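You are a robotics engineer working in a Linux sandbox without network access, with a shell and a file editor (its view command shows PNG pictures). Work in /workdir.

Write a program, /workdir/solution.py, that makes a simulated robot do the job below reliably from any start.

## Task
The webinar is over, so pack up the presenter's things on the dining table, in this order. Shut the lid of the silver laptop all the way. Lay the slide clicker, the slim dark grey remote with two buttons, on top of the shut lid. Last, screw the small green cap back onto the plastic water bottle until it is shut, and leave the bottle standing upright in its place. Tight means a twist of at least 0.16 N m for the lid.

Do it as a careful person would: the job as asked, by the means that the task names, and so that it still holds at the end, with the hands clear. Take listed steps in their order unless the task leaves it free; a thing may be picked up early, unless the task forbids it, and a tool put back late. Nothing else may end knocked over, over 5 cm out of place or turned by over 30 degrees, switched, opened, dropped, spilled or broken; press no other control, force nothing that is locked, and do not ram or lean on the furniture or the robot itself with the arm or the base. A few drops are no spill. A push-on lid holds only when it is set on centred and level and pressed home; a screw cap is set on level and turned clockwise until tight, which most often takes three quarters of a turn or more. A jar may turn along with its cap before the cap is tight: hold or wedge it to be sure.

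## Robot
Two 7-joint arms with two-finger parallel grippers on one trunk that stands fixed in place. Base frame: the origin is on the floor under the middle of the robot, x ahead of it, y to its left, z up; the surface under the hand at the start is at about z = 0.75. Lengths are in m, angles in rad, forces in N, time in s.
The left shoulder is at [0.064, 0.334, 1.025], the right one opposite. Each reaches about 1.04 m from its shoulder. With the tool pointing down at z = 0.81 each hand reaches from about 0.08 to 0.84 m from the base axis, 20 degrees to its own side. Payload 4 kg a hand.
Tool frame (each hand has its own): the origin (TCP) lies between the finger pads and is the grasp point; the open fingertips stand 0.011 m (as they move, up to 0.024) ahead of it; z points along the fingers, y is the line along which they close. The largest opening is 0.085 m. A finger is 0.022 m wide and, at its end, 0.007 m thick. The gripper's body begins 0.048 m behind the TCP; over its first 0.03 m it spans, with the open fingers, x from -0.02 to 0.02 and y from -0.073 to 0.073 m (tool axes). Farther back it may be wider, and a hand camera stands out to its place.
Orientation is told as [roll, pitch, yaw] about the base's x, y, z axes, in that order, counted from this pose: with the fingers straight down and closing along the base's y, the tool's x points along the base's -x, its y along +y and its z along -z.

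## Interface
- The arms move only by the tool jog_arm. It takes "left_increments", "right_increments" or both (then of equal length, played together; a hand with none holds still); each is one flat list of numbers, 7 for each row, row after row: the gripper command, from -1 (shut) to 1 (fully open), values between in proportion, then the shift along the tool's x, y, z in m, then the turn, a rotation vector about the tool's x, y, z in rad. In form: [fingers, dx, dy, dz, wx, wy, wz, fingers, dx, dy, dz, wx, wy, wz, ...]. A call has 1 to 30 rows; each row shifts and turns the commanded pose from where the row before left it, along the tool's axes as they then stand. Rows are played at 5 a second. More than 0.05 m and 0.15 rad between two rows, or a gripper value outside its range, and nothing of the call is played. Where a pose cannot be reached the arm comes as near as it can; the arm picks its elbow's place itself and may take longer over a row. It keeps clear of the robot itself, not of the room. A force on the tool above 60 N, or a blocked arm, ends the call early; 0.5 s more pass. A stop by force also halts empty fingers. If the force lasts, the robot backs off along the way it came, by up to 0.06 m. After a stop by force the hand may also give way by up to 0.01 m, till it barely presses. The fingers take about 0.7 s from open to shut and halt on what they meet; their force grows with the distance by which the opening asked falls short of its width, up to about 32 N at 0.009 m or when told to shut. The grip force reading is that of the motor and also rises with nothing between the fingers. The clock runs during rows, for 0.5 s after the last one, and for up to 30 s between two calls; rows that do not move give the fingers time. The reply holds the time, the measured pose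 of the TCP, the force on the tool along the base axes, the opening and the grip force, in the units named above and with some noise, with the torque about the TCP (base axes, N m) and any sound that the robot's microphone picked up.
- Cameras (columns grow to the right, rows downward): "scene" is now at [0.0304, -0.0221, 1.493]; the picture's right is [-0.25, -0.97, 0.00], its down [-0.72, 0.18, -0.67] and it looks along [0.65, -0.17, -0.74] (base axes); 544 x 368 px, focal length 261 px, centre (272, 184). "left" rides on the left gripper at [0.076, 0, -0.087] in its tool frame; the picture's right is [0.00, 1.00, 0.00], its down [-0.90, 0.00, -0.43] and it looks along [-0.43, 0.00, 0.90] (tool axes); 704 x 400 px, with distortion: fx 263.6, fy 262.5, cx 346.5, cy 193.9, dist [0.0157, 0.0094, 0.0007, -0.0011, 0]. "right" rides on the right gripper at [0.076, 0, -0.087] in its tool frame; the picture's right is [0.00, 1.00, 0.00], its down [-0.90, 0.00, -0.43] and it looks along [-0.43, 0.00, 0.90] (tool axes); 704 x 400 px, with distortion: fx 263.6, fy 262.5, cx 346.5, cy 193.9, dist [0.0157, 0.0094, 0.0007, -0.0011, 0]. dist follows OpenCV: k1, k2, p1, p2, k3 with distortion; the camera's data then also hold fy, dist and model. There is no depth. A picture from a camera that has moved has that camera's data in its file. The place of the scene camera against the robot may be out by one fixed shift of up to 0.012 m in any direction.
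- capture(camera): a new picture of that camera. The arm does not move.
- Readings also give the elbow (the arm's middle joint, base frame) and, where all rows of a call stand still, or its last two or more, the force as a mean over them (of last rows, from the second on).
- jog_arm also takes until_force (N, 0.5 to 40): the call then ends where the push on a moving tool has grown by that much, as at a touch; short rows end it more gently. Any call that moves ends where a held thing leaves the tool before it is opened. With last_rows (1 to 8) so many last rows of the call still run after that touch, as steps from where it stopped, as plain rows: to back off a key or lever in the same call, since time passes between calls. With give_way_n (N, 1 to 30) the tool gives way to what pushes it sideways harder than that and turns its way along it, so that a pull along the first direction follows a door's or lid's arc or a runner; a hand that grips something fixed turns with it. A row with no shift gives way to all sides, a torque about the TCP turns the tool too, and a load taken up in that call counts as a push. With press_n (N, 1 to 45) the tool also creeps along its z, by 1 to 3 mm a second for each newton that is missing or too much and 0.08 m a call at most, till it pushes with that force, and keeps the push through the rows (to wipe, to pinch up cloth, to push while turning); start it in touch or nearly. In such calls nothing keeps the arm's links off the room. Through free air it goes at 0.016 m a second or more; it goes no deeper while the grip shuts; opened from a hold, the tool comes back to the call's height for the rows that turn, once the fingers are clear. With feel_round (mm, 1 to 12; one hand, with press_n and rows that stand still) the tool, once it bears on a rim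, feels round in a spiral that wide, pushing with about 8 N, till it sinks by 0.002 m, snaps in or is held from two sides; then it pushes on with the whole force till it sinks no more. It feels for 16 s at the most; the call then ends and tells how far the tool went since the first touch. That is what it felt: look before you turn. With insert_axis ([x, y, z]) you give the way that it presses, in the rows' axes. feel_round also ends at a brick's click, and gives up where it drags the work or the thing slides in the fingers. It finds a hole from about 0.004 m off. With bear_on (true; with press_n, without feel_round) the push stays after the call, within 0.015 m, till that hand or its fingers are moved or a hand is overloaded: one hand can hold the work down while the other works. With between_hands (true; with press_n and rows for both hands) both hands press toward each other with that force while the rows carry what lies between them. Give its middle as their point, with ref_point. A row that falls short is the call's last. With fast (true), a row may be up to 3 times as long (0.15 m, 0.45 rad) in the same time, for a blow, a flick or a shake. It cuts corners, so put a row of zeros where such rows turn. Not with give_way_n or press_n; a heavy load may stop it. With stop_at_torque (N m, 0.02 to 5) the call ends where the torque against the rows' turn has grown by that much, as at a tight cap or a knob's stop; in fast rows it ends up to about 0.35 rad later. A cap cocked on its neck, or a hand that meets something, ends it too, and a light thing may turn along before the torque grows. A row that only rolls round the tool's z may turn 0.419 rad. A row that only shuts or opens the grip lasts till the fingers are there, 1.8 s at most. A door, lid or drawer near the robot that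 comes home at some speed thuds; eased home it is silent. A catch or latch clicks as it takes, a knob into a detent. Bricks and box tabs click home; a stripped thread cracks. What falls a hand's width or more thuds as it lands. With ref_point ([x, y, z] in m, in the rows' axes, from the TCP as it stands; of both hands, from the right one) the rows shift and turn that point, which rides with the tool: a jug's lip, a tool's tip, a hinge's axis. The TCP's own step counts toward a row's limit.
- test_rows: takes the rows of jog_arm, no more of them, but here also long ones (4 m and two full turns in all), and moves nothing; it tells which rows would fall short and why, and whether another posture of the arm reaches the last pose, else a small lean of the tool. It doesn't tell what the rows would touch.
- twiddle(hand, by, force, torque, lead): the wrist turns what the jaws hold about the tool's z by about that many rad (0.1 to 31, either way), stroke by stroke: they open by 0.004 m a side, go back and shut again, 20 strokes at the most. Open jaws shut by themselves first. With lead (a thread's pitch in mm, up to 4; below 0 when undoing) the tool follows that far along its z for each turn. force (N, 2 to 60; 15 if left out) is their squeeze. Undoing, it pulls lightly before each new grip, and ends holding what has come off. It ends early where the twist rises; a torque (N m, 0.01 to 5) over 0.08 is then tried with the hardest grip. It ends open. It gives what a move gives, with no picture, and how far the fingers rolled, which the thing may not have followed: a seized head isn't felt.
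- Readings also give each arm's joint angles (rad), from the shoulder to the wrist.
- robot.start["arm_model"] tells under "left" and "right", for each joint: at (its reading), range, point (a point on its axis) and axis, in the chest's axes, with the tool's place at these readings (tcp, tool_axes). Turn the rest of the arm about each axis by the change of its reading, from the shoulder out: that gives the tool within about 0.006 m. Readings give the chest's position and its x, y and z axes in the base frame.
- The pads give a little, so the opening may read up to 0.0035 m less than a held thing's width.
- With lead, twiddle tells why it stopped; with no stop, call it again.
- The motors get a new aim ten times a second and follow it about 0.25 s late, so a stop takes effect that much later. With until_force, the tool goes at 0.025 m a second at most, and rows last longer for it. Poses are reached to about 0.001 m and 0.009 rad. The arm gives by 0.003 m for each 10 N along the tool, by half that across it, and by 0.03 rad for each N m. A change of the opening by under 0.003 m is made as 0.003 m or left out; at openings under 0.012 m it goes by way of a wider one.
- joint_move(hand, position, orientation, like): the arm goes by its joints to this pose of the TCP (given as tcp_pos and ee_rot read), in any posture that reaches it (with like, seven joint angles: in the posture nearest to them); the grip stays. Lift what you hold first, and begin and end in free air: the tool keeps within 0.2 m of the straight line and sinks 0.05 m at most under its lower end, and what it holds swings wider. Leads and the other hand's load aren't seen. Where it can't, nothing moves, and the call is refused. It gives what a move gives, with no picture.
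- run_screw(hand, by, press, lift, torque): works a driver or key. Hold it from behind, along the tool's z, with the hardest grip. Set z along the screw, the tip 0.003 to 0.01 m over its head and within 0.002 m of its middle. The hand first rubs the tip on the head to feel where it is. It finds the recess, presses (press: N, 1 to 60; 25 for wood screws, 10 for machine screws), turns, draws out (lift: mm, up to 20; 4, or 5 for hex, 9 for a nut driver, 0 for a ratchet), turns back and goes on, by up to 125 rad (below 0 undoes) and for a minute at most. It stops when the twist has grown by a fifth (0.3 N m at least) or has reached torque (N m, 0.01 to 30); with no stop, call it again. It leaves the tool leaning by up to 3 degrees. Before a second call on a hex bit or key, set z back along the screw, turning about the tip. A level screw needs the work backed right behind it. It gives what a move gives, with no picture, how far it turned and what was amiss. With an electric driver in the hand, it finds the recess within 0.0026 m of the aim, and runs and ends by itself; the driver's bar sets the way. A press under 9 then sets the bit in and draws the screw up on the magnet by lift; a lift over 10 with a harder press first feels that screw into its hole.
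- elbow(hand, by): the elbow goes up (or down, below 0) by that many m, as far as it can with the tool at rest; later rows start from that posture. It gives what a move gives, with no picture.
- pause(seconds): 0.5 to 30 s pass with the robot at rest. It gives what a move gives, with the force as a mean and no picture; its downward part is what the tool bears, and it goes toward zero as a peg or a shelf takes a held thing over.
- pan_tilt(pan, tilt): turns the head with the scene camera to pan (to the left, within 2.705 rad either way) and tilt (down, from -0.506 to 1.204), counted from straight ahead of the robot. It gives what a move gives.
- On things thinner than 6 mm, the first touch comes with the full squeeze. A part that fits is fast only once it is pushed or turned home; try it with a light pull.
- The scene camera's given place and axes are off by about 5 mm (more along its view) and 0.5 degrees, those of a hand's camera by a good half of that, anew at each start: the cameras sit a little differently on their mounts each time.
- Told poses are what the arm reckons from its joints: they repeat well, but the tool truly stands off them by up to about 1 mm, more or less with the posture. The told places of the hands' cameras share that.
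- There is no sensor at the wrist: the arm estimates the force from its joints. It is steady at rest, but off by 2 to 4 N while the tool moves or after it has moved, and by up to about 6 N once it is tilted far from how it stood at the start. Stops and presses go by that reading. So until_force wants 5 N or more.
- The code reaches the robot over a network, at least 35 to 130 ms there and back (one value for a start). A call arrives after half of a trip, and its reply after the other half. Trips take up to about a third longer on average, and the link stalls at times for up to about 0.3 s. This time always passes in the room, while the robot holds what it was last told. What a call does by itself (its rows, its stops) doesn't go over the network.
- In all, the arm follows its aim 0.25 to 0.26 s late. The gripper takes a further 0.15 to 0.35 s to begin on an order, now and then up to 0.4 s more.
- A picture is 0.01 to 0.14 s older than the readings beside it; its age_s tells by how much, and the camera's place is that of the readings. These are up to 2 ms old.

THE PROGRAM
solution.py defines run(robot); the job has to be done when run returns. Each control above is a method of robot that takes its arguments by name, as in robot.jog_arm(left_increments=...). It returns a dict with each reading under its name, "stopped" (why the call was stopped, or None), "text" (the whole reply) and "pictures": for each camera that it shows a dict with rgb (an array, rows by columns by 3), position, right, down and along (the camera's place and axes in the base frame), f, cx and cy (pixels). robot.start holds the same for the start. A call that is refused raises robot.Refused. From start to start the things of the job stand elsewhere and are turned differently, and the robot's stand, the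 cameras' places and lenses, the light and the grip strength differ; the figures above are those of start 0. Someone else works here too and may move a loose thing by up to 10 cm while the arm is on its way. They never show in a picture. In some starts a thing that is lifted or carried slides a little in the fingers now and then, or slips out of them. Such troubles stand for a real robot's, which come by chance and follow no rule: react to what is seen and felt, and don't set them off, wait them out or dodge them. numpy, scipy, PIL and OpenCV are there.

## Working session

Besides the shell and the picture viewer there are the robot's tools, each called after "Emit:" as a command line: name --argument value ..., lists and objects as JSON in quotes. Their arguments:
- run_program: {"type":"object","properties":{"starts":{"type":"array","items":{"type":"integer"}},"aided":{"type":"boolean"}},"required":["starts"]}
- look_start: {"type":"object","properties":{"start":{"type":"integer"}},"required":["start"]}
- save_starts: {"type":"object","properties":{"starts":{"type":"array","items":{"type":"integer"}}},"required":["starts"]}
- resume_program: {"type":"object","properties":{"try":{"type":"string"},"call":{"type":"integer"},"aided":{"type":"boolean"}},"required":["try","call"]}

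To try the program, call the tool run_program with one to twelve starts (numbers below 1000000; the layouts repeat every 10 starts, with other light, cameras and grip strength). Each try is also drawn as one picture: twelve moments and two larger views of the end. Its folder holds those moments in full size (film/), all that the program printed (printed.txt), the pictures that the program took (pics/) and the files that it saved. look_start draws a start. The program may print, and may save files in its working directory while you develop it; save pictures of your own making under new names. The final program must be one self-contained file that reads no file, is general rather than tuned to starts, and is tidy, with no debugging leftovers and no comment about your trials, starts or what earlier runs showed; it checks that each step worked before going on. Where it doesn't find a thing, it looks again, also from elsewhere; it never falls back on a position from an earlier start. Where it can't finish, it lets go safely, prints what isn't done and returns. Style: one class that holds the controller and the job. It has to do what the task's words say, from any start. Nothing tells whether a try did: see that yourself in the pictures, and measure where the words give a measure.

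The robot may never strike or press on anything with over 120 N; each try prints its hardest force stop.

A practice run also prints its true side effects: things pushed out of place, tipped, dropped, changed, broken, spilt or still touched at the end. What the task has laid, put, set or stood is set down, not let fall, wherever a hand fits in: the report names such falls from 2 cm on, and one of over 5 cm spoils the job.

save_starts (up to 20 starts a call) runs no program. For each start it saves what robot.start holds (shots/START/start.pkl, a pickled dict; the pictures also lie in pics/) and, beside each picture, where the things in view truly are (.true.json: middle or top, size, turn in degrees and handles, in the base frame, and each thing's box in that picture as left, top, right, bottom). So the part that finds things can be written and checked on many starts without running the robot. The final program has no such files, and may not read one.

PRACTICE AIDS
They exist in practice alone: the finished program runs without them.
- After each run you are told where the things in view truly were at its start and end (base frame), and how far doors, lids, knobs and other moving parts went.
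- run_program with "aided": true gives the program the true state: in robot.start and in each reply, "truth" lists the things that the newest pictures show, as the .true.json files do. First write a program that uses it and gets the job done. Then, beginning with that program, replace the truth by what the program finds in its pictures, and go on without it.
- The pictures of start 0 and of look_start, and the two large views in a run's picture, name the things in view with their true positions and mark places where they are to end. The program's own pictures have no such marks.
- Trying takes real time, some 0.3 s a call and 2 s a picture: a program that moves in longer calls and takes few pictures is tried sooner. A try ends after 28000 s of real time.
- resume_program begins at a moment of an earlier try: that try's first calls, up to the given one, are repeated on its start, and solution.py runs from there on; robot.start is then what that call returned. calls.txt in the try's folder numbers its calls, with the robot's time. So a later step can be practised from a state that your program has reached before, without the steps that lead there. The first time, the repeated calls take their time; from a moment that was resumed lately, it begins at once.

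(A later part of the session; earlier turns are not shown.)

```bash
cd /workdir; cat dev/wrap.py dev/build.sh dev/log.sh dev/sh2.py dev/ev.py dev/mkset.py; ls runs
```

```text
import pickle as _pk, time as _tm, sys as _sys
np.set_printoptions(precision=4, suppress=True, linewidth=200)
class _Log:
    def __init__(s, robot):
        s.r=robot; s.Refused=robot.Refused; s.shots=[]; s.n=0; s.truth={}
        s.start=robot.start if 'left_tcp_pos' in robot.start else robot.pause(seconds=0.5)
        s.last=s.start; s.note(robot.start)
        for cam,c in robot.start.get('pictures',{}).items(): s.keep(cam,c,'start')
    def note(s,r):
        if 'left_tcp_pos' in r: s.last=r
        for x in r.get('truth') or []:
            if 'key' in x['name']: continue
            old=s.truth.get(x['name']); s.truth[x['name']]=x
    def keep(s,cam,c,tag):
        c=dict(c); c.update(tag=tag,cam=cam,truth=dict(s.truth),call=s.n,read={k:v for k,v in s.last.items() if k.startswith(('left_','right_','time'))})
        s.shots.append(c)
    def __getattr__(s,name):
        def f(**kw):
            who=[];fr=_sys._getframe(1)
            while fr and len(who)<6:
                if fr.f_code.co_name not in ('play','follow','attempt','run','look','<lambda>','<module>','_run_code','_run_module_code','run_path','_run_module_as_main'): who.append(fr.f_code.co_name)
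                fr=fr.f_back
            r=getattr(s.r,name)(**kw); s.n+=1; s.note(r)
            if name=='capture':
                s.keep(kw['camera'],r['pictures'][kw['camera']],who[0]); print(f"#{s.n} pic{len(s.shots)-1} {kw['camera']} {'<'.join(who[:2])}",*[f"{k[:1]}={v['centre']},{v.get('yaw')},{v.get('tilt')}" for k,v in s.truth.items() if k in('lid','slide clicker','water bottle')], s.last.get(kw['camera']+'_tcp_pos'))
            elif 'left_tcp_pos' in r and name!='pause':
                h='right' if 'right_increments' in kw else 'left'
                ex=[l[:150].replace('the force on the tool changed by as much as was asked','FORCE').split('; the commanded pose')[0] for l in r['text'].split('\n') if not l.startswith(('left_','right_','chest','head','time_s','truth')) and 'joints allow' not in l]
                print(f"#{s.n} t={r['time_s']:.1f} {h[0]} {'<'.join(who[:2])}",r[h+'_tcp_pos'],r[h+'_ee_rot'],'F',r[h+'_contact_force'],'Tz',r[h+'_wrist_torque'][2],'g',r[h+'_finger_gap'],r[h+'_gripper_force'],*ex)
            return r
        return f
def _logged(fn):
    def g(*a,**k):
        t=_tm.process_time(); out=fn(*a,**k); print('     ',fn.__name__,out[0],round(out[1],3),f'{_tm.process_time()-t:.1f}s'); return out
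    return g
match_laptop,match_clicker,match_cap,match_bottle,match_ring=map(_logged,(match_laptop,match_clicker,match_cap,match_bottle,match_ring))
_att=Packer.attempt
Packer.attempt=lambda s,step,tries:_att(s,step,min(tries,3))
def _main(log): Packer(log).run()
def run(robot):
    log=_Log(robot)
    try: _main(log)
    finally: _pk.dump(log.shots,open('shots.pkl','wb'))
#!/bin/bash
cd /workdir
cat src/a_head.py src/b_see.py src/c_job.py > solution.py
if [ "$1" = dev ]; then cat dev/wrap.py $2 >> solution.py; fi
python3 -m py_compile solution.py && rm -rf __pycache__; date
#!/bin/bash
# usage: log.sh run from to
sed -n "${2:-1},${3:-400}p" /workdir/runs/$1/printed.txt | cut -c1-${4:-190}
import sys; sys.path.insert(0,'/workdir/dev')
from vis import *
# usage: sh2.py cols [crop=x0,y0,x1,y1,zoom] run:i,j ...
ims=[];lab=[];crop=None
for a in sys.argv[2:]:
    if a.startswith('crop='): crop=list(map(float,a[5:].split(','))); continue
    run,ids=a.split(':'); S=pickle.load(open(f'/workdir/runs/{run}/shots.pkl','rb'))
    for i in ids.split(','):
        c=S[int(i)]; im=c['rgb'].copy()
        if crop: im=cv2.resize(im[int(crop[1]):int(crop[3]),int(crop[0]):int(crop[2])],None,fx=crop[4],fy=crop[4],interpolation=cv2.INTER_CUBIC)
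        ims.append(im); lab.append(f"{run} {i} {c['cam']} {c['tag']}")
sheet(ims,int(sys.argv[1]),'/workdir/v/a.png',lab)
import sys,time; sys.path.insert(0,'/workdir/dev')
from vis import load, sheet, pickle, json, glob
exec(open('/workdir/src/a_head.py').read()+open('/workdir/src/b_see.py').read())
np.set_printoptions(precision=4, suppress=True, linewidth=200)
def tool(r,h): return (np.array(r[h+'_tcp_pos']),Rotation.from_euler('xyz',r[h+'_ee_rot']).as_matrix()@POINTING_DOWN,r[h+'_finger_gap'])
def start_views(i):
    s=pickle.load(open(f'/workdir/shots/{i}/start.pkl','rb'))
    T={t['name']:t for cam in ('left','scene','right') for t in json.load(open(f'/workdir/shots/{i}/pics/000_{cam}.true.json'))['things']}
    if 'lid' not in T: T['lid']={'centre':np.array(T['laptop']['centre'])+(-0.267,-0.299,-0.003)}
    return {c:prepare(s['pictures'][c],None if c=='scene' else tool(s,c)) for c in ('left','right','scene')},T
def run_views(run):
    return [prepare(c,None if c['cam']=='scene' else tool(c['read'],c['cam'])) for c in pickle.load(open(f'/workdir/runs/{run}/shots.pkl','rb'))]
def err(res,t):
    p,s=res
    if p is None: return '   none      '
    e=apart(p,t['centre'])*1000
    return f"{s:.2f}/{e:4.0f}mm" + (f"/{np.degrees(wrap(p[2]-np.radians(t['yaw']))):4.0f}" if 'size' in t and t['size'][0]!=t['size'][1] else '')
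def dataset(pred=lambda c:True):
    for c in pickle.load(open('/workdir/data/set.pkl','rb')):
        if pred(c): yield prepare(c,None if c['cam']=='scene' else tool(c['read'],c['cam']),c['tag'] in('see_neck','take_cap'))
def cpose(v,n='slide clicker'):
    t=v['truth'][n]; return np.array([*t['centre'][:2],np.radians(t['yaw'])]),t['centre'][2]
import sys; sys.path.insert(0,'/workdir/dev')
from vis import *
out=[]
for f in sorted(glob.glob('/workdir/runs/*/shots.pkl')):
    run=f.split('/')[-2]
    if int(run[:3])<9: continue
    kept=[]
    for i,c in enumerate(pickle.load(open(f,'rb'))):
        if c['tag']=='start' or not c['truth']: continue
        key=np.r_[c['position'],0.1*c['along'],[x for n in ('lid','slide clicker') for x in c['truth'].get(n,{'centre':[0,0,0]})['centre']]]
        if any(np.abs(key-k).max()<0.006 for k in kept): continue
        kept.append(key); c['id']=f'{run}:{i}'; out.append(c)
for i in range(20):
    s=pickle.load(open(f'/workdir/shots/{i}/start.pkl','rb'))
    T={t['name']:t for cam in ('left','scene','right') for t in json.load(open(f'/workdir/shots/{i}/pics/000_{cam}.true.json'))['things']}
    if 'lid' not in T: T['lid']={'centre':np.array(T['laptop']['centre'])+(-0.267,-0.299,-0.003)}
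    for cam in ('left','right','scene'):
        c=dict(s['pictures'][cam]); c.update(id=f'shot{i}:{cam}',cam=cam,tag='start',truth=T,read={k:v for k,v in s.items() if k.startswith(('left_','right_'))}); out.append(c)
pickle.dump(out,open('/workdir/data/set.pkl','wb')); print(len(out))
002_start0
003_start0
004_start0
005_start0
006_start0
007_start0
008_start0
009_start0
009_start3
010_start0
010_start1
010_start2
010_start3
011_start1
011_start2
011_start4
012_start2
012_start3
012_start5
012_start6
012_start7
012_start8
012_start9
```

```bash
cd /workdir && sed -n 280,318p src/c_job.py; dev/log.sh 012_start3 1 400 200
```

```text
        """The pose on the surface under the thing from which the fingers take it with the most room, or None."""
        place = self.where[name]
        spot = at_height(place, self.surface(place) + tips_ahead(WIDTH[name]))
        if name == "clicker":
            swivels = [(place[2] + turn - heading(hand, place)) % (2 * np.pi) for turn in (0, np.pi)]
            options = [(swivelled(hand, spot, s) + make_pose(shift * flat(place[2]), 0), abs(shift))
                       for s in swivels if 0.5 < s < 5.8 for shift in (0.0, -0.012, 0.012, -0.024, 0.024)]
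        else:
            options = [(swivelled(hand, spot, s), 0.0) for s in np.arange(2.2, 5.8, 0.25)]
        yaw = self.pose(hand)[3]

        def merit(option):
            pose, off_centre = option
            sweep = [pose - make_pose((0, 0, 0), turn) for turn in ((0, 0.8, 1.6) if name == "cap" else (0,))]
            room = self.clearance(sweep, WIDTH[name] + 0.022, (name,))
            return min(room, 0.02) - 0.2 * off_centre - 0.0005 * abs(pose[3] - yaw)

        options = [o for o in options if in_reach(hand, o[0]) and in_reach(hand, o[0] + make_pose(0.1 * UP, 0))]
        return max(options, key=merit)[0] if options else None

    def look_again(self, hand, name):
        """Note where a thing is now and tell how far that is from where it was; None if it is not seen."""
        old = self.where[name]
        new = self.spot(name, [self.look(hand)], around(old, 0.13))
        if new is None:
            return None
        self.where[name] = new
        return apart(old, new) + (CLICKER_HALF[0] * abs(wrap(new[2] - old[2], np.pi)) if name == "clicker" else 0.0)

    def pick(self, hand, name):
        """Take a thing from above, looking at it anew on the way down. Tell whether it was in reach."""
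        other = "left" if hand == "right" else "right"
        wide = WIDTH[name] + 0.022
        high, low = 0.1, HEIGHT[name] + 0.012
        height = high
        for _ in range(8):
            grasp = self.plan_grasp(hand, name)
            if grasp is None:
                return False
#1 t=1.1 r to_height<survey [0.4179, -0.1922, 1.1504] [0.002, 0.0, 0.0] F [0.0, -0.2, -0.5] Tz -0.11 g 0.0851 0.0
#2 t=2.5 r travel<go_to [0.4197, -0.2997, 1.1999] [0.002, 0.002, -0.449] F [-0.7, -0.6, -0.6] Tz -0.02 g 0.0851 0.2
#4 pic3 right survey<_main s=[0.545, -0.113, 0.759],-72.0,0 w=[0.658, -0.116, 0.856],135.0,0 l=[0.45, -0.15, 0.756],0.0,0 [0.4198, -0.2996, 1.1998]
#5 t=4.5 l to_height<survey [0.3534, 0.1304, 1.1736] [0.0, 0.0, 0.002] F [0.2, 0.2, 0.0] Tz -0.08 g 0.0851 0.0
#6 t=6.9 l travel<go_to [0.47, 0.2497, 1.2001] [0.004, 0.0, 0.353] F [0.2, 1.0, 1.2] Tz -0.15 g 0.0851 0.0
#8 pic4 left survey<_main s=[0.545, -0.113, 0.759],-72.0,0 w=[0.658, -0.116, 0.856],135.0,0 l=[0.45, -0.15, 0.756],0.0,0 [0.4701, 0.2498, 1.2]
      match_bottle [ 0.658 -0.116] 0.494 5.2s
      match_laptop [0.7219 0.1493 2.6352] 0.912 1.8s
      match_clicker [ 0.5442 -0.1138  5.0297] 0.99 2.6s
      match_cap [ 0.4481 -0.1495] 0.977 0.5s
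#9 t=21.3 l shut_laptop<_main [0.5458, -0.0049, 1.0737] [-0.002, 0.002, 1.066] F [-1.7, -1.1, 3.0] Tz -0.04 g 0.0 31.9
#10 t=25.3 l shut_laptop<_main [0.5444, -0.0048, 0.992] [-0.002, 0.002, 1.064] F [-0.3, -0.5, 1.2] Tz -0.11 g 0.0 32.1
#11 t=30.5 l shut_laptop<_main [0.6889, 0.2543, 0.8131] [0.002, -0.004, 1.063] F [-0.1, 1.0, 2.1] Tz -0.06 g 0.0 31.6
#12 t=33.5 l touch_down<shut_laptop [0.6884, 0.2536, 0.7963] [0.002, -0.004, 1.063] F [-1.0, 1.2, 3.0] Tz -0.02 g 0.0 31.9 stopped in row 12 (left hand): FORCE
#13 t=34.9 l to_height<shut_laptop [0.6888, 0.2548, 0.8563] [0.002, -0.003, 1.064] F [-0.3, 0.4, 0.7] Tz -0.08 g 0.0 31.3
#14 t=37.0 l shut_laptop<_main [0.5575, 0.1937, 1.0804] [0.002, -0.002, 0.433] F [-0.8, 1.4, 0.0] Tz -0.09 g 0.0851 0.1
#16 pic5 left shut_laptop<_main s=[0.545, -0.113, 0.759],-72.0,0 w=[0.658, -0.116, 0.856],135.0,0 l=[0.45, -0.15, 0.756],0.0,0 [0.5578, 0.1938, 1.0803]
      match_laptop [0.7154 0.1453 2.6383] 0.892 1.0s
#17 t=41.9 r travel<go_to [0.2992, -0.5609, 1.1792] [-0.002, 0.0, -1.45] F [-1.4, -0.2, -0.1] Tz -0.01 g 0.0851 0.0
#18 t=45.1 l travel<pick [0.5441, -0.1145, 0.8746] [0.002, 0.004, 1.885] F [0.1, -0.8, 2.6] Tz -0.12 g 0.056 0.1
#20 pic6 left look_again<pick s=[0.545, -0.113, 0.759],-72.0,0 w=[0.658, -0.116, 0.856],135.0,0 l=[0.45, -0.15, 0.756],0.0,0 [0.5442, -0.1142, 0.8743]
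      match_clicker [ 0.5426 -0.1139  5.0303] 0.998 1.1s
      match_clicker [ 0.524  -0.1531  1.7868] 0.458 1.0s
#21 t=49.4 l travel<pick [0.5427, -0.1147, 0.8028] [-0.002, -0.004, 1.885] F [0.6, -1.1, 1.4] Tz -0.05 g 0.056 0.1
#23 pic7 left look_again<pick s=[0.596, -0.125, 0.759],-67.0,0 w=[0.658, -0.116, 0.856],135.0,0 l=[0.45, -0.15, 0.756],0.0,0 [0.5427, -0.1141, 0.8033]
      match_clicker [ 0.5956 -0.1264  5.1507] 0.947 1.2s
      match_clicker [ 0.6527 -0.0602  1.0632] 0.555 1.1s
#24 t=54.3 l to_height<pick [0.5423, -0.1135, 0.8721] [-0.003, -0.004, 1.887] F [0.0, -0.7, 0.4] Tz -0.07 g 0.056 0.1
#25 t=56.1 l travel<pick [0.5858, -0.1053, 0.8739] [0.003, 0.003, 2.011] F [-0.4, -0.5, 0.9] Tz -0.11 g 0.056 0.0
#27 pic8 left look_again<pick s=[0.596, -0.125, 0.759],-67.0,0 w=[0.658, -0.116, 0.856],135.0,0 l=[0.45, -0.15, 0.756],0.0,0 [0.5857, -0.1053, 0.8738]
      match_clicker [ 0.5942 -0.1266  5.1173] 0.997 1.2s
      match_clicker [ 0.5872 -0.0519  5.3696] 0.468 0.9s
#28 t=61.2 l travel<pick [0.5853, -0.1043, 0.8024] [0.0, -0.005, 1.977] F [-1.2, -1.1, 2.2] Tz -0.03 g 0.056 0.0
#30 pic9 left look_again<pick s=[0.584, -0.128, 0.759],-77.0,0 w=[0.701, -0.226, 0.782],-149.0,90 l=[0.45, -0.15, 0.756],0.0,0 [0.5852, -0.1044, 0.8024]
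      match_clicker [ 0.5821 -0.1297  4.9173] 0.997 1.0s
      match_clicker [ 0.7021 -0.0928  1.2931] 0.475 1.1s
#31 t=65.5 l travel<pick [0.5766, -0.1059, 0.8032] [0.0, 0.004, 1.772] F [-1.3, -1.4, 0.9] Tz -0.15 g 0.056 0.1
#33 pic10 left look_again<pick s=[0.584, -0.128, 0.759],-77.0,0 w=[0.707, -0.223, 0.782],-149.0,90 l=[0.45, -0.15, 0.756],0.0,0 [0.5766, -0.1056, 0.8029]
      match_clicker [ 0.5817 -0.1287  4.9336] 0.996 1.1s
      match_clicker [ 0.7035 -0.0849  0.9702] 0.535 1.1s
#34 t=69.7 l pick<fetch [0.5775, -0.1049, 0.8032] [0.0, 0.001, 1.775] F [-1.6, -1.0, -0.1] Tz -0.26 g 0.056 0.1
#35 t=73.6 l touch_down<pick [0.5769, -0.1052, 0.7695] [0.0, 0.001, 1.775] F [-1.1, -1.0, 0.8] Tz -0.13 g 0.056 0.2 stopped in row 17 (left hand): FORCE
#36 t=74.4 l to_height<pick [0.5771, -0.1059, 0.7762] [0.0, 0.003, 1.775] F [-0.3, -1.2, 0.4] Tz -0.16 g 0.056 0.1
#37 t=75.8 l fingers<grasp [0.5772, -0.106, 0.7762] [0.0, 0.001, 1.775] F [-0.5, -1.1, 1.0] Tz -0.12 g 0.0339 42.1
#38 t=77.1 l to_height<set_down [0.5768, -0.1053, 0.8213] [0.0, 0.001, 1.775] F [-0.5, -1.9, -1.6] Tz -0.18 g 0.0339 41.7
#39 t=80.5 l travel<set_down [0.715, 0.1452, 0.8232] [-0.002, 0.002, 2.637] F [0.8, -0.8, 2.1] Tz -0.05 g 0.0339 42.5
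#40 t=83.8 l touch_down<set_down [0.7166, 0.1445, 0.799] [-0.002, 0.002, 2.637] F [1.5, -0.3, 1.4] Tz -0.01 g 0.0339 41.5 stopped in row 14 (left hand): FORCE
#41 t=85.0 l fingers<release [0.7152, 0.1453, 0.7988] [0.0, 0.002, 2.637] F [2.1, -1.2, 0.2] Tz 0.05 g 0.056 0.1
#42 t=86.7 l to_height<set_down [0.7154, 0.1451, 0.8984] [0.0, 0.002, 2.637] F [-0.3, -0.9, 0.0] Tz -0.04 g 0.056 0.1
#44 pic11 left look_again<lay_clicker s=[0.735, 0.133, 0.782],-29.0,0 w=[0.707, -0.223, 0.782],-149.0,90 l=[0.45, -0.15, 0.756],0.0,0 [0.7154, 0.1451, 0.8989]
      match_clicker [0.7295 0.1338 5.7326] 0.908 0.9s
      match_clicker [0.7346 0.1319 5.7345] 0.965 1.3s
#45 t=93.8 l travel<go_to [0.4191, 0.3594, 1.151] [0.0, -0.002, 0.882] F [0.2, 0.2, -0.4] Tz -0.12 g 0.0848 0.1
#46 t=97.5 r travel<pick [0.4483, -0.15, 0.8721] [0.004, -0.002, -1.4] F [-2.2, 0.4, -2.0] Tz -0.06 g 0.0543 0.0
#48 pic12 right look_again<pick s=[0.735, 0.133, 0.782],-29.0,0 w=[0.707, -0.223, 0.782],-149.0,90 l=[0.45, -0.15, 0.756],0.0,0 [0.4483, -0.15, 0.8724]
      match_cap [ 0.4498 -0.1468] 0.96 0.4s
      match_cap [ 0.4488 -0.1397] 0.559 0.5s
#49 t=100.6 r travel<pick [0.4499, -0.1471, 0.7983] [0.0, 0.0, -1.393] F [-1.0, 0.4, -2.2] Tz -0.03 g 0.0543 0.1
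#51 pic13 right look_again<pick s=[0.735, 0.133, 0.782],-29.0,0 w=[0.707, -0.223, 0.782],-149.0,90 l=[0.45, -0.15, 0.756],0.0,0 [0.4496, -0.1471, 0.7985]
      match_cap [ 0.4502 -0.1464] 0.954 0.4s
      match_cap [ 0.4517 -0.1341] 0.332 0.5s
#52 t=103.5 r pick<fetch [0.4506, -0.1468, 0.7983] [0.002, 0.0, -1.393] F [0.1, 0.4, -1.9] Tz -0.05 g 0.0543 0.1
#53 t=106.9 r touch_down<pick [0.4507, -0.1467, 0.7701] [0.002, 0.0, -1.393] F [-1.8, 1.7, 0.2] Tz -0.04 g 0.0543 0.1 stopped in row 14 (right hand): FORCE
#54 t=107.7 r to_height<pick [0.4508, -0.1468, 0.776] [0.003, 0.0, -1.393] F [-0.1, 0.9, -1.1] Tz -0.05 g 0.0543 0.0
#55 t=109.0 r fingers<grasp [0.4506, -0.1467, 0.7763] [0.003, 0.0, -1.393] F [-0.2, 0.8, -1.1] Tz -0.07 g 0.0311 42.1
#56 t=110.2 r fingers<release [0.4506, -0.1467, 0.7763] [0.003, 0.0, -1.393] F [-0.2, 0.8, -1.1] Tz -0.07 g 0.054 0.1
#57 t=113.2 r take_cap<close_bottle [0.4504, -0.147, 0.7761] [0.0, -0.001, -2.964] F [0.3, -1.2, -0.4] Tz -0.03 g 0.054 0.0
#58 t=115.1 r fingers<grasp [0.4504, -0.147, 0.7763] [0.0, -0.002, -2.962] F [0.4, -1.2, -0.1] Tz -0.03 g 0.0316 42.1
#60 pic14 right take_cap<close_bottle s=[0.735, 0.133, 0.782],-29.0,0 w=[0.707, -0.223, 0.782],-149.0,90 l=[0.45, -0.147, 0.757],1.0,0 [0.4504, -0.147, 0.7763]
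      match_cap [ 0.454  -0.1465] 0.938 0.5s
#61 t=118.2 r to_height<take_cap [0.4504, -0.1471, 0.8159] [0.0, -0.002, -2.962] F [0.7, 0.1, -3.0] Tz -0.11 g 0.0316 42.0
#62 t=121.9 r travel<hover_over_neck [0.6483, -0.114, 1.0176] [0.002, 0.002, 2.903] F [1.1, -0.6, -1.3] Tz 0.0 g 0.0316 42.1
#64 pic15 right see_neck<hover_over_neck s=[0.735, 0.133, 0.782],-29.0,0 w=[0.707, -0.223, 0.782],-149.0,90 l=[0.648, -0.114, 0.998],-23.0,0 [0.6483, -0.114, 1.0176]
      match_cap [ 0.6513 -0.115 ] 0.844 0.4s
      match_ring [ 0.6665 -0.1392] 0.002 0.3s
#65 t=129.5 r travel<go_to [0.4202, -0.2996, 1.2009] [0.002, 0.005, -0.454] F [-0.2, 1.9, 1.3] Tz -0.15 g 0.0316 42.0
#67 pic16 right search<hover_over_neck s=[0.735, 0.133, 0.782],-29.0,0 w=[0.707, -0.223, 0.782],-149.0,90 l=[0.42, -0.299, 1.181],145.0,1 [0.4206, -0.2995, 1.2007]
      match_bottle [ 0.703 -0.17 ] 0.042 1.0s
#68 t=133.8 r travel<go_to [0.5199, -0.2004, 1.1397] [-0.003, -0.002, -0.499] F [-0.5, 0.4, -3.1] Tz -0.09 g 0.0316 41.6
#70 pic17 right search<hover_over_neck s=[0.735, 0.133, 0.782],-29.0,0 w=[0.707, -0.223, 0.782],-149.0,90 l=[0.519, -0.2, 1.12],142.0,1 [0.5196, -0.2002, 1.1398]
      match_bottle [ 0.721 -0.185] 0.056 2.2s
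#71 t=139.6 r travel<go_to [0.3195, -0.2499, 1.1489] [0.0, -0.004, -0.241] F [-0.3, 1.3, -1.9] Tz -0.02 g 0.0316 41.2
#73 pic18 right search<hover_over_neck s=[0.735, 0.133, 0.782],-29.0,0 w=[0.707, -0.223, 0.782],-149.0,90 l=[0.32, -0.249, 1.129],157.0,0 [0.3199, -0.2495, 1.1489]
      match_bottle [0.7  0.16] 0.083 3.2s
#74 t=147.1 r travel<go_to [0.4698, -0.4798, 1.1488] [-0.004, 0.009, -0.883] F [0.6, -0.1, -1.7] Tz -0.14 g 0.0316 41.3
#76 pic19 right search<hover_over_neck s=[0.735, 0.133, 0.782],-29.0,0 w=[0.707, -0.223, 0.782],-149.0,90 l=[0.47, -0.48, 1.129],120.0,1 [0.47, -0.4802, 1.1491]
      match_bottle [0.7  0.16] 0.083 4.3s
#77 t=154.8 r travel<go_to [0.2992, -0.5595, 1.1797] [-0.002, -0.002, -1.447] F [-0.7, -0.4, -0.3] Tz -0.01 g 0.0316 41.9
#78 t=156.6 l travel<go_to [0.4699, 0.2495, 1.1995] [0.002, 0.0, 0.358] F [-1.2, -1.0, 0.7] Tz -0.12 g 0.0848 0.1
#80 pic20 left search<hover_over_neck s=[0.735, 0.133, 0.782],-29.0,0 w=[0.707, -0.223, 0.782],-149.0,90 l=[0.3, -0.559, 1.16],88.0,0 [0.47, 0.2504, 1.1994]
      match_bottle [0.7  0.16] 0.092 5.5s
#81 t=165.2 l travel<go_to [0.4491, 0.0487, 1.1494] [0.002, 0.004, 0.176] F [-0.7, -0.5, 1.2] Tz -0.09 g 0.0848 0.0
#83 pic21 left search<hover_over_neck s=[0.735, 0.133, 0.782],-29.0,0 w=[0.707, -0.223, 0.782],-149.0,90 l=[0.3, -0.559, 1.16],88.0,0 [0.4493, 0.0495, 1.1498]
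      match_bottle [ 0.721 -0.185] 0.099 6.7s
#84 t=175.7 l travel<go_to [0.5504, 0.2012, 1.1411] [0.002, -0.004, 1.339] F [0.1, 1.5, 0.4] Tz -0.03 g 0.0848 0.0
#86 pic22 left search<hover_over_neck s=[0.735, 0.133, 0.782],-29.0,0 w=[0.707, -0.223, 0.782],-149.0,90 l=[0.3, -0.559, 1.16],88.0,0 [0.5501, 0.2008, 1.1414]
      match_bottle [ 0.721 -0.185] 0.099 7.4s
#87 t=187.3 l travel<go_to [0.3399, 0.1984, 1.1495] [-0.004, -0.002, 0.119] F [-1.5, -2.3, 4.2] Tz -0.03 g 0.0848 0.0
#89 pic23 left search<hover_over_neck s=[0.735, 0.133, 0.782],-29.0,0 w=[0.707, -0.223, 0.782],-149.0,90 l=[0.3, -0.559, 1.16],88.0,0 [0.3404, 0.1986, 1.1494]
      match_bottle [ 0.721 -0.185] 0.114 8.4s
#90 t=199.1 l travel<go_to [0.4201, 0.3604, 1.1506] [-0.002, 0.002, 0.883] F [-0.4, -0.4, 1.7] Tz 0.07 g 0.0848 0.0
#91 t=200.4 l search<hover_over_neck [0.4199, 0.36, 1.1507] [-0.001, 0.0, 0.881] F [-0.4, -0.3, 1.7] Tz 0.04 g 0.0848 0.0
#93 pic24 scene search<hover_over_neck s=[0.735, 0.133, 0.782],-29.0,0 w=[0.707, -0.223, 0.782],-149.0,90 l=[0.3, -0.559, 1.16],88.0,0 None
      match_bottle [ 0.721 -0.185] 0.123 9.5s
Trouble: the bottle's neck is out of reach.
#94 t=216.7 r travel<set_down [0.4622, -0.1401, 0.8239] [0.002, 0.002, -2.702] F [-0.6, 0.0, 0.3] Tz -0.09 g 0.0316 41.6
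#95 t=221.6 r touch_down<set_down [0.4619, -0.1398, 0.7764] [0.004, 0.0, -2.7] F [0.3, 0.2, -1.9] Tz -0.05 g 0.0316 42.5 stopped in row 22 (right hand): FORCE
#96 t=223.0 r fingers<release [0.4619, -0.1398, 0.7764] [0.002, 0.0, -2.7] F [0.2, 0.1, -1.8] Tz -0.05 g 0.0543 0.1
#97 t=224.7 r to_height<set_down [0.4619, -0.1401, 0.8764] [0.002, 0.0, -2.702] F [1.2, 0.0, -0.6] Tz -0.09 g 0.0543 0.0
#98 t=225.5 r travel<pick [0.4599, -0.1401, 0.8725] [0.003, 0.0, -2.64] F [-0.5, -0.1, -2.0] Tz -0.07 g 0.0543 0.0
#100 pic25 right look_again<pick s=[0.735, 0.133, 0.782],-29.0,0 w=[0.707, -0.223, 0.782],-149.0,90 l=[0.462, -0.14, 0.756],16.0,0 [0.4601, -0.1398, 0.8729]
      match_cap [ 0.4651 -0.1378] 0.983 0.3s
      match_cap [ 0.472 -0.134] 0.618 0.4s
#101 t=228.6 r travel<pick [0.465, -0.1379, 0.7984] [-0.005, -0.002, -2.632] F [-1.0, 0.1, -1.2] Tz -0.09 g 0.0543 0.0
#103 pic26 right look_again<pick s=[0.735, 0.133, 0.782],-29.0,0 w=[0.707, -0.223, 0.782],-149.0,90 l=[0.462, -0.14, 0.756],16.0,0 [0.465, -0.1378, 0.7984]
      match_cap [ 0.465  -0.1382] 0.985 0.3s
      match_cap [ 0.473 -0.134] 0.37 0.6s
#104 t=231.5 r pick<fetch [0.465, -0.1379, 0.7983] [-0.005, 0.0, -2.634] F [-1.5, 0.2, -0.9] Tz -0.09 g 0.0543 0.1
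#105 t=234.9 r touch_down<pick [0.4655, -0.1385, 0.7703] [-0.005, 0.0, -2.634] F [-0.6, 0.1, 0.8] Tz -0.01 g 0.0543 0.1 stopped in row 14 (right hand): FORCE
#106 t=235.7 r to_height<pick [0.465, -0.1378, 0.7757] [-0.005, 0.0, -2.634] F [-1.2, -0.8, -1.1] Tz -0.05 g 0.0543 0.1
#107 t=237.0 r fingers<grasp [0.465, -0.1378, 0.7759] [-0.005, 0.0, -2.634] F [-0.6, -1.6, -0.3] Tz -0.03 g 0.0316 41.9
#108 t=238.2 r fingers<release [0.465, -0.1378, 0.7759] [-0.005, 0.0, -2.634] F [-0.6, -1.6, -0.3] Tz -0.03 g 0.0543 0.0
#109 t=241.2 r take_cap<close_bottle [0.465, -0.138, 0.7759] [-0.007, -0.005, 2.076] F [1.1, -1.0, -1.6] Tz 0.02 g 0.0543 0.1
#110 t=243.0 r fingers<grasp [0.4651, -0.1382, 0.776] [-0.005, -0.005, 2.077] F [1.3, -1.1, -1.4] Tz 0.01 g 0.0311 41.5
#112 pic27 right take_cap<close_bottle s=[0.735, 0.133, 0.782],-29.0,0 w=[0.707, -0.223, 0.782],-149.0,90 l=[0.465, -0.138, 0.757],18.0,0 [0.4651, -0.1382, 0.776]
      match_cap [ 0.4661 -0.1406] 0.916 0.5s
#113 t=246.1 r to_height<take_cap [0.4654, -0.1381, 0.816] [-0.001, 0.002, 2.077] F [1.6, -0.1, -1.7] Tz -0.15 g 0.0311 41.6
Trouble: the bottle's neck is out of reach.
#114 t=247.0 r to_height<set_down [0.4651, -0.1382, 0.8225] [-0.001, 0.002, 2.075] F [1.5, -1.7, -1.7] Tz -0.15 g 0.0311 42.0
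#115 t=250.2 r travel<set_down [0.4598, -0.1395, 0.8206] [-0.003, 0.0, -2.693] F [0.4, -0.2, -0.2] Tz -0.12 g 0.0311 41.7
#116 t=254.8 r touch_down<set_down [0.4604, -0.1396, 0.7759] [-0.003, 0.0, -2.695] F [0.8, -0.8, 0.8] Tz -0.12 g 0.0311 42.1 stopped in row 20 (right hand): FORCE
#117 t=256.2 r fingers<release [0.4604, -0.1396, 0.7758] [-0.003, 0.0, -2.695] F [0.8, -0.7, 0.5] Tz -0.12 g 0.054 0.0
#118 t=257.8 r to_height<set_down [0.4602, -0.1401, 0.8761] [-0.003, 0.0, -2.695] F [-0.3, -0.8, -2.0] Tz -0.09 g 0.054 0.1
#119 t=258.6 r travel<pick [0.4596, -0.1397, 0.873] [-0.003, 0.0, -2.644] F [-0.7, 1.0, -0.7] Tz -0.1 g 0.054 0.0
#121 pic28 right look_again<pick s=[0.735, 0.133, 0.782],-29.0,0 w=[0.707, -0.223, 0.782],-149.0,90 l=[0.46, -0.139, 0.756],105.0,0 [0.4599, -0.1396, 0.8733]
      match_cap [ 0.4631 -0.138 ] 0.983 0.4s
      match_cap [ 0.4703 -0.1342] 0.632 0.4s
#122 t=261.7 r travel<pick [0.4637, -0.138, 0.7981] [-0.003, 0.002, -2.635] F [-0.4, 0.2, -1.3] Tz 0.0 g 0.054 0.0
#124 pic29 right look_again<pick s=[0.735, 0.133, 0.782],-29.0,0 w=[0.707, -0.223, 0.782],-149.0,90 l=[0.46, -0.139, 0.756],105.0,0 [0.4633, -0.1377, 0.7975]
      match_cap [ 0.463  -0.1383] 0.985 0.4s
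      match_cap [ 0.4711 -0.1338] 0.364 0.4s
#125 t=264.5 r pick<fetch [0.4632, -0.1377, 0.7975] [-0.002, 0.002, -2.635] F [-0.8, 0.2, -1.4] Tz 0.0 g 0.054 0.1
#126 t=267.8 r touch_down<pick [0.4632, -0.1381, 0.7704] [-0.002, 0.002, -2.635] F [-0.5, -2.0, -0.8] Tz -0.13 g 0.054 0.7 stopped in row 14 (right hand): FORCE
#127 t=268.6 r to_height<pick [0.4632, -0.1382, 0.7765] [-0.002, 0.004, -2.635] F [-0.1, -1.3, -1.3] Tz -0.16 g 0.054 0.0
#128 t=270.0 r fingers<grasp [0.4631, -0.1382, 0.7763] [-0.003, 0.004, -2.635] F [-0.1, -1.3, -1.4] Tz -0.16 g 0.0311 41.7
#129 t=271.3 r fingers<release [0.4631, -0.1382, 0.7763] [-0.002, 0.004, -2.635] F [-0.1, -1.3, -1.3] Tz -0.16 g 0.054 0.1
#130 t=274.3 r take_cap<close_bottle [0.4631, -0.1385, 0.7756] [-0.005, -0.002, 2.075] F [0.4, 0.3, 0.5] Tz -0.11 g 0.054 0.0
#131 t=275.7 r fingers<grasp [0.4632, -0.1384, 0.7756] [-0.005, 0.0, 2.075] F [0.5, 0.3, 0.7] Tz -0.12 g 0.0316 41.8
#133 pic30 right take_cap<close_bottle s=[0.735, 0.133, 0.782],-29.0,0 w=[0.707, -0.223, 0.782],-149.0,90 l=[0.463, -0.138, 0.757],104.0,0 [0.4632, -0.1384, 0.7756]
      match_cap [ 0.4643 -0.1407] 0.929 0.3s
#134 t=278.6 r to_height<take_cap [0.4634, -0.1378, 0.8163] [-0.005, 0.0, 2.075] F [-1.1, -0.1, -2.0] Tz -0.07 g 0.0316 42.6
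Trouble: the bottle's neck is out of reach.
#135 t=279.6 r to_height<set_down [0.4631, -0.1384, 0.8214] [-0.005, -0.002, 2.075] F [-1.2, -1.0, -1.5] Tz -0.08 g 0.0316 41.3
#136 t=282.8 r travel<set_down [0.4607, -0.1398, 0.8222] [0.004, -0.003, -2.696] F [0.4, 0.6, -1.6] Tz 0.03 g 0.0316 41.8
#137 t=287.6 r touch_down<set_down [0.4602, -0.1399, 0.7758] [0.004, -0.003, -2.696] F [-0.3, 0.2, 0.0] Tz -0.01 g 0.0316 42.2 stopped in row 21 (right hand): FORCE
#138 t=288.9 r fingers<release [0.4602, -0.1399, 0.7758] [0.004, -0.003, -2.696] F [-0.1, 0.2, -0.5] Tz -0.01 g 0.0543 0.1
#139 t=290.7 r to_height<set_down [0.4603, -0.1406, 0.8762] [0.004, -0.002, -2.698] F [-2.3, -1.2, -0.5] Tz -0.05 g 0.0543 0.0
Not done: screwing the cap onto the bottle.
#140 t=294.4 r travel<go_to [0.3008, -0.5606, 1.1798] [-0.003, 0.002, -1.44] F [0.6, 0.9, -1.3] Tz 0.0 g 0.0851 0.1
```

View /workdir/runs/012_start3/film.png

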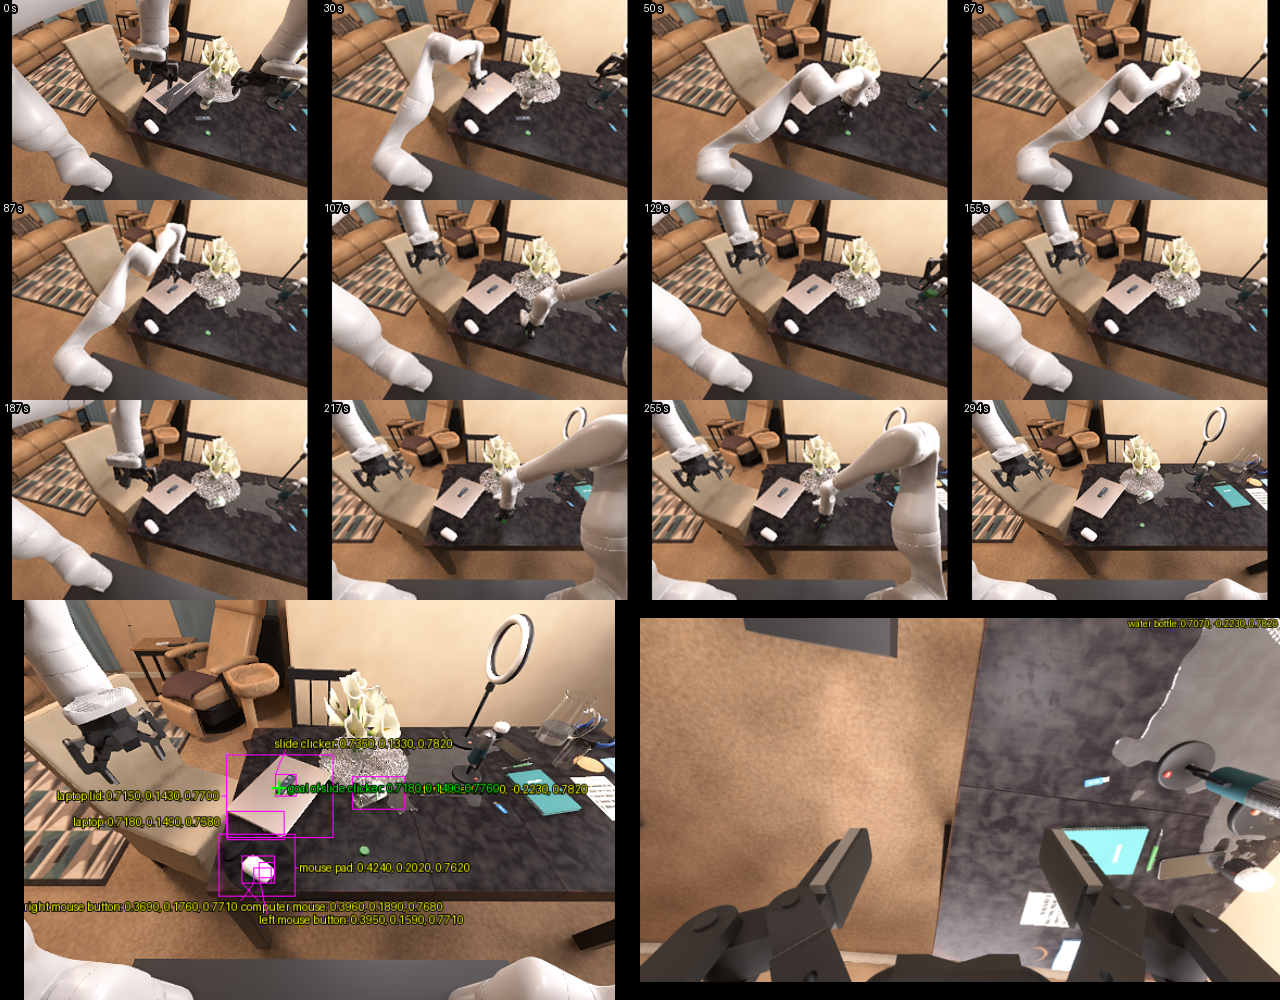

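```bash
cd /workdir && grep -n "" runs/012_start5/printed.txt | sed -n '48,110p' | cut -c1-215
```

```text
48:      match_clicker [ 0.4455 -0.1541  0.4481] 0.379 1.1s
49:#41 t=78.8 l pick<fetch [0.4851, -0.1977, 0.8032] [0.0, -0.005, -0.166] F [-0.8, 0.0, 0.1] Tz 0.01 g 0.0563 0.0
50:#42 t=82.5 l touch_down<pick [0.4851, -0.1986, 0.7695] [0.0, -0.004, -0.164] F [-0.5, 0.4, 2.0] Tz 0.04 g 0.0563 0.5 stopped in row 16 (left hand): FORCE
51:#43 t=83.3 l to_height<pick [0.4849, -0.1982, 0.776] [0.0, -0.004, -0.164] F [0.1, 0.5, -1.2] Tz 0.07 g 0.0563 0.1
52:#44 t=85.1 l fingers<grasp [0.4853, -0.1979, 0.7753] [0.0, 0.003, -0.166] F [0.0, -0.2, 0.1] Tz 0.06 g 0.0339 28.5
53:#45 t=86.5 l to_height<set_down [0.4853, -0.1983, 0.822] [-0.002, 0.003, -0.166] F [-0.1, -0.6, -2.9] Tz 0.17 g 0.0339 28.2
54:#46 t=90.9 l travel<set_down [0.7112, 0.1938, 0.8219] [-0.003, 0.0, 1.068] F [-1.0, -0.7, -0.4] Tz 0.06 g 0.0339 28.4
55:#47 t=94.1 l touch_down<set_down [0.7116, 0.1935, 0.7979] [-0.003, 0.0, 1.067] F [-0.9, -0.3, 0.1] Tz 0.07 g 0.0339 28.6 stopped in row 13 (left hand): FORCE
56:#48 t=95.3 l fingers<release [0.7111, 0.1937, 0.7979] [-0.003, 0.0, 1.067] F [0.0, -1.0, -0.1] Tz 0.16 g 0.056 0.0
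57:#49 t=97.0 l to_height<set_down [0.7113, 0.1939, 0.8975] [-0.002, 0.0, 1.067] F [-0.1, -0.1, -0.9] Tz 0.1 g 0.056 0.0
58:#51 pic11 left look_again<lay_clicker s=[0.712, 0.195, 0.782],61.0,0 w=[0.665, -0.183, 0.856],46.0,0 l=[0.45, -0.1, 0.756],0.0,0 [0.7116, 0.1937, 0.8976]
59:      match_clicker [0.7169 0.2023 1.0891] 0.88 1.1s
60:      match_clicker [0.7108 0.1937 1.0381] 0.978 1.2s
61:#52 t=104.0 l travel<go_to [0.4203, 0.3587, 1.1498] [0.002, 0.002, 0.887] F [-0.7, -0.4, -0.7] Tz 0.06 g 0.0847 0.1
62:#53 t=108.5 r travel<pick [0.4487, -0.1016, 0.8723] [0.0, 0.0, -1.546] F [-3.1, -0.4, 0.0] Tz 0.09 g 0.0542 0.1
63:#55 pic12 right look_again<pick s=[0.712, 0.195, 0.782],61.0,0 w=[0.665, -0.183, 0.856],46.0,0 l=[0.45, -0.1, 0.756],0.0,0 [0.4487, -0.1017, 0.8723]
64:      match_cap [ 0.4518 -0.0982] 0.978 0.4s
65:      match_cap [ 0.4493 -0.0922] 0.45 0.4s
66:#56 t=111.6 r travel<pick [0.4519, -0.0978, 0.7984] [-0.004, -0.002, -1.555] F [-0.5, -0.3, 0.5] Tz 0.06 g 0.0542 0.1
67:#58 pic13 right look_again<pick s=[0.712, 0.195, 0.782],61.0,0 w=[0.665, -0.183, 0.856],46.0,0 l=[0.45, -0.1, 0.756],0.0,0 [0.4519, -0.0979, 0.7983]
68:      match_cap [ 0.4519 -0.0982] 0.916 0.4s
69:      match_cap [ 0.4511 -0.0896] 0.32 0.5s
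70:#59 t=115.0 r pick<fetch [0.4518, -0.0979, 0.7983] [-0.004, -0.002, -1.555] F [-0.6, -0.3, 0.5] Tz 0.05 g 0.0542 0.1
71:#60 t=118.5 r touch_down<pick [0.4525, -0.0974, 0.7703] [-0.002, -0.002, -1.555] F [0.4, 0.5, -0.5] Tz 0.05 g 0.0542 0.3 stopped in row 14 (right hand): FORCE
72:#61 t=119.2 r to_height<pick [0.4523, -0.0979, 0.7765] [-0.002, -0.002, -1.555] F [-0.2, -0.1, -3.0] Tz -0.04 g 0.0542 0.1
73:#62 t=120.5 r fingers<grasp [0.4522, -0.0976, 0.7763] [-0.004, -0.002, -1.555] F [0.0, -0.6, -2.9] Tz -0.06 g 0.0315 29.0
74:#63 t=121.7 r fingers<release [0.4522, -0.0976, 0.7763] [-0.004, -0.002, -1.555] F [0.0, -0.5, -2.8] Tz -0.05 g 0.0549 0.0
75:#64 t=124.6 r take_cap<close_bottle [0.4525, -0.0974, 0.7763] [-0.002, -0.003, -3.129] F [-1.1, 2.1, -2.7] Tz -0.03 g 0.0549 0.1
76:#65 t=126.5 r fingers<grasp [0.4524, -0.097, 0.7763] [-0.002, -0.002, -3.128] F [-1.1, 2.4, -2.6] Tz -0.04 g 0.0311 28.9
77:#67 pic14 right take_cap<close_bottle s=[0.712, 0.195, 0.782],61.0,0 w=[0.665, -0.183, 0.856],46.0,0 l=[0.452, -0.097, 0.757],0.0,0 [0.4524, -0.097, 0.7762]
78:      match_cap [ 0.4541 -0.0992] 0.784 0.4s
79:#68 t=129.3 r to_height<take_cap [0.4521, -0.0976, 0.8163] [-0.002, -0.002, -3.128] F [-1.7, 1.2, -1.8] Tz -0.09 g 0.0311 28.8
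80:#69 t=132.9 r travel<hover_over_neck [0.6523, -0.1771, 1.0173] [0.002, -0.002, 2.806] F [-1.8, 1.7, -0.5] Tz 0.01 g 0.0311 29.1
81:#71 pic15 right see_neck<hover_over_neck s=[0.712, 0.195, 0.782],61.0,0 w=[0.665, -0.183, 0.856],46.0,0 l=[0.652, -0.177, 0.997],-20.0,0 [0.652, -0.1772, 1.0165]
82:      match_cap [ 0.6527 -0.1797] 0.736 0.3s
83:      match_ring [ 0.6645 -0.1842] 0.385 0.3s
84:#72 t=140.8 r travel<hover_over_neck [0.6701, -0.1855, 1.0166] [0.0, -0.002, -0.347] F [-1.7, 2.1, -0.3] Tz -0.1 g 0.0311 28.9
85:#74 pic16 right see_neck<hover_over_neck s=[0.712, 0.195, 0.782],61.0,0 w=[0.665, -0.183, 0.856],46.0,0 l=[0.67, -0.185, 0.997],159.0,0 [0.67, -0.1851, 1.017]
86:      match_cap [ 0.6693 -0.1849] 0.559 0.4s
87:Trouble: the cap has slid in the fingers.
88:#75 t=143.0 r to_height<let_go [0.6704, -0.1851, 1.023] [0.0, -0.004, -0.347] F [-1.6, 0.1, -0.9] Tz -0.1 g 0.0311 28.3
89:#76 t=148.0 r travel<set_down [0.4603, -0.1003, 0.8213] [0.0, 0.002, -2.62] F [0.4, 0.9, -0.4] Tz 0.08 g 0.0311 28.8
90:#77 t=152.8 r touch_down<set_down [0.4601, -0.1002, 0.7738] [0.0, 0.0, -2.618] F [-1.6, 1.2, -0.5] Tz 0.05 g 0.0311 29.2 stopped in row 22 (right hand): FORCE
91:#78 t=154.0 r fingers<release [0.4601, -0.1002, 0.7738] [0.0, 0.0, -2.618] F [-1.4, 1.1, -0.9] Tz 0.06 g 0.0542 0.1
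92:#79 t=155.7 r to_height<set_down [0.4596, -0.1008, 0.8766] [0.0, 0.002, -2.618] F [-1.2, -1.4, -1.0] Tz -0.05 g 0.0542 0.2
93:#80 t=156.5 r travel<pick [0.4594, -0.0989, 0.8721] [0.0, 0.0, -2.562] F [-2.1, -0.7, -0.9] Tz -0.06 g 0.0542 0.1
94:#82 pic17 right look_again<pick s=[0.712, 0.195, 0.782],61.0,0 w=[0.665, -0.183, 0.856],46.0,0 l=[0.46, -0.101, 0.756],30.0,0 [0.4595, -0.099, 0.8726]
95:      match_cap [ 0.4614 -0.1008] 0.985 0.4s
96:      match_cap [ 0.4673 -0.0978] 0.488 0.5s
97:#83 t=159.5 r travel<pick [0.462, -0.1013, 0.7976] [-0.002, -0.005, -2.564] F [-1.3, -0.6, -0.2] Tz 0.03 g 0.0542 0.1
98:#85 pic18 right look_again<pick s=[0.712, 0.195, 0.782],61.0,0 w=[0.665, -0.183, 0.856],46.0,0 l=[0.46, -0.101, 0.756],30.0,0 [0.4619, -0.1016, 0.7979]
99:      match_cap [ 0.4619 -0.1016] 0.983 0.4s
100:      match_cap [ 0.4695 -0.0969] 0.344 0.4s
101:#86 t=162.3 r pick<fetch [0.4618, -0.1016, 0.7978] [0.0, -0.003, -2.564] F [-1.6, -0.7, -0.8] Tz 0.04 g 0.0542 0.0
102:#87 t=165.4 r touch_down<pick [0.4616, -0.1014, 0.7703] [0.0, -0.003, -2.564] F [-2.9, 0.2, 0.0] Tz 0.01 g 0.0542 0.5 stopped in row 13 (right hand): FORCE
103:#88 t=166.2 r to_height<pick [0.4617, -0.1014, 0.7761] [0.0, -0.003, -2.564] F [-1.2, 0.4, -2.3] Tz -0.09 g 0.0542 0.1
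104:#89 t=167.5 r fingers<grasp [0.4617, -0.1014, 0.7759] [-0.002, -0.003, -2.564] F [-1.4, 0.1, -2.4] Tz -0.09 g 0.0311 28.8
105:#90 t=168.7 r fingers<release [0.4617, -0.1014, 0.7759] [0.0, -0.003, -2.564] F [-1.3, 0.3, -2.3] Tz -0.09 g 0.0542 0.2
106:#91 t=171.6 r take_cap<close_bottle [0.4619, -0.1014, 0.7759] [0.002, -0.001, 2.145] F [-0.6, -1.6, -0.9] Tz 0.08 g 0.0542 0.1
107:#92 t=173.4 r fingers<grasp [0.4619, -0.1014, 0.7758] [0.001, 0.0, 2.154] F [-0.8, -0.8, -1.5] Tz 0.11 g 0.0315 29.0
108:#94 pic19 right take_cap<close_bottle s=[0.712, 0.195, 0.782],61.0,0 w=[0.665, -0.183, 0.856],46.0,0 l=[0.462, -0.102, 0.757],29.0,0 [0.4619, -0.1014, 0.7758]
109:      match_cap [ 0.4615 -0.1042] 0.861 0.4s
110:#95 t=176.3 r to_height<take_cap [0.4615, -0.1015, 0.8162] [0.001, 0.0, 2.154] F [-0.9, 0.5, -1.3] Tz -0.11 g 0.0315 28.7
```

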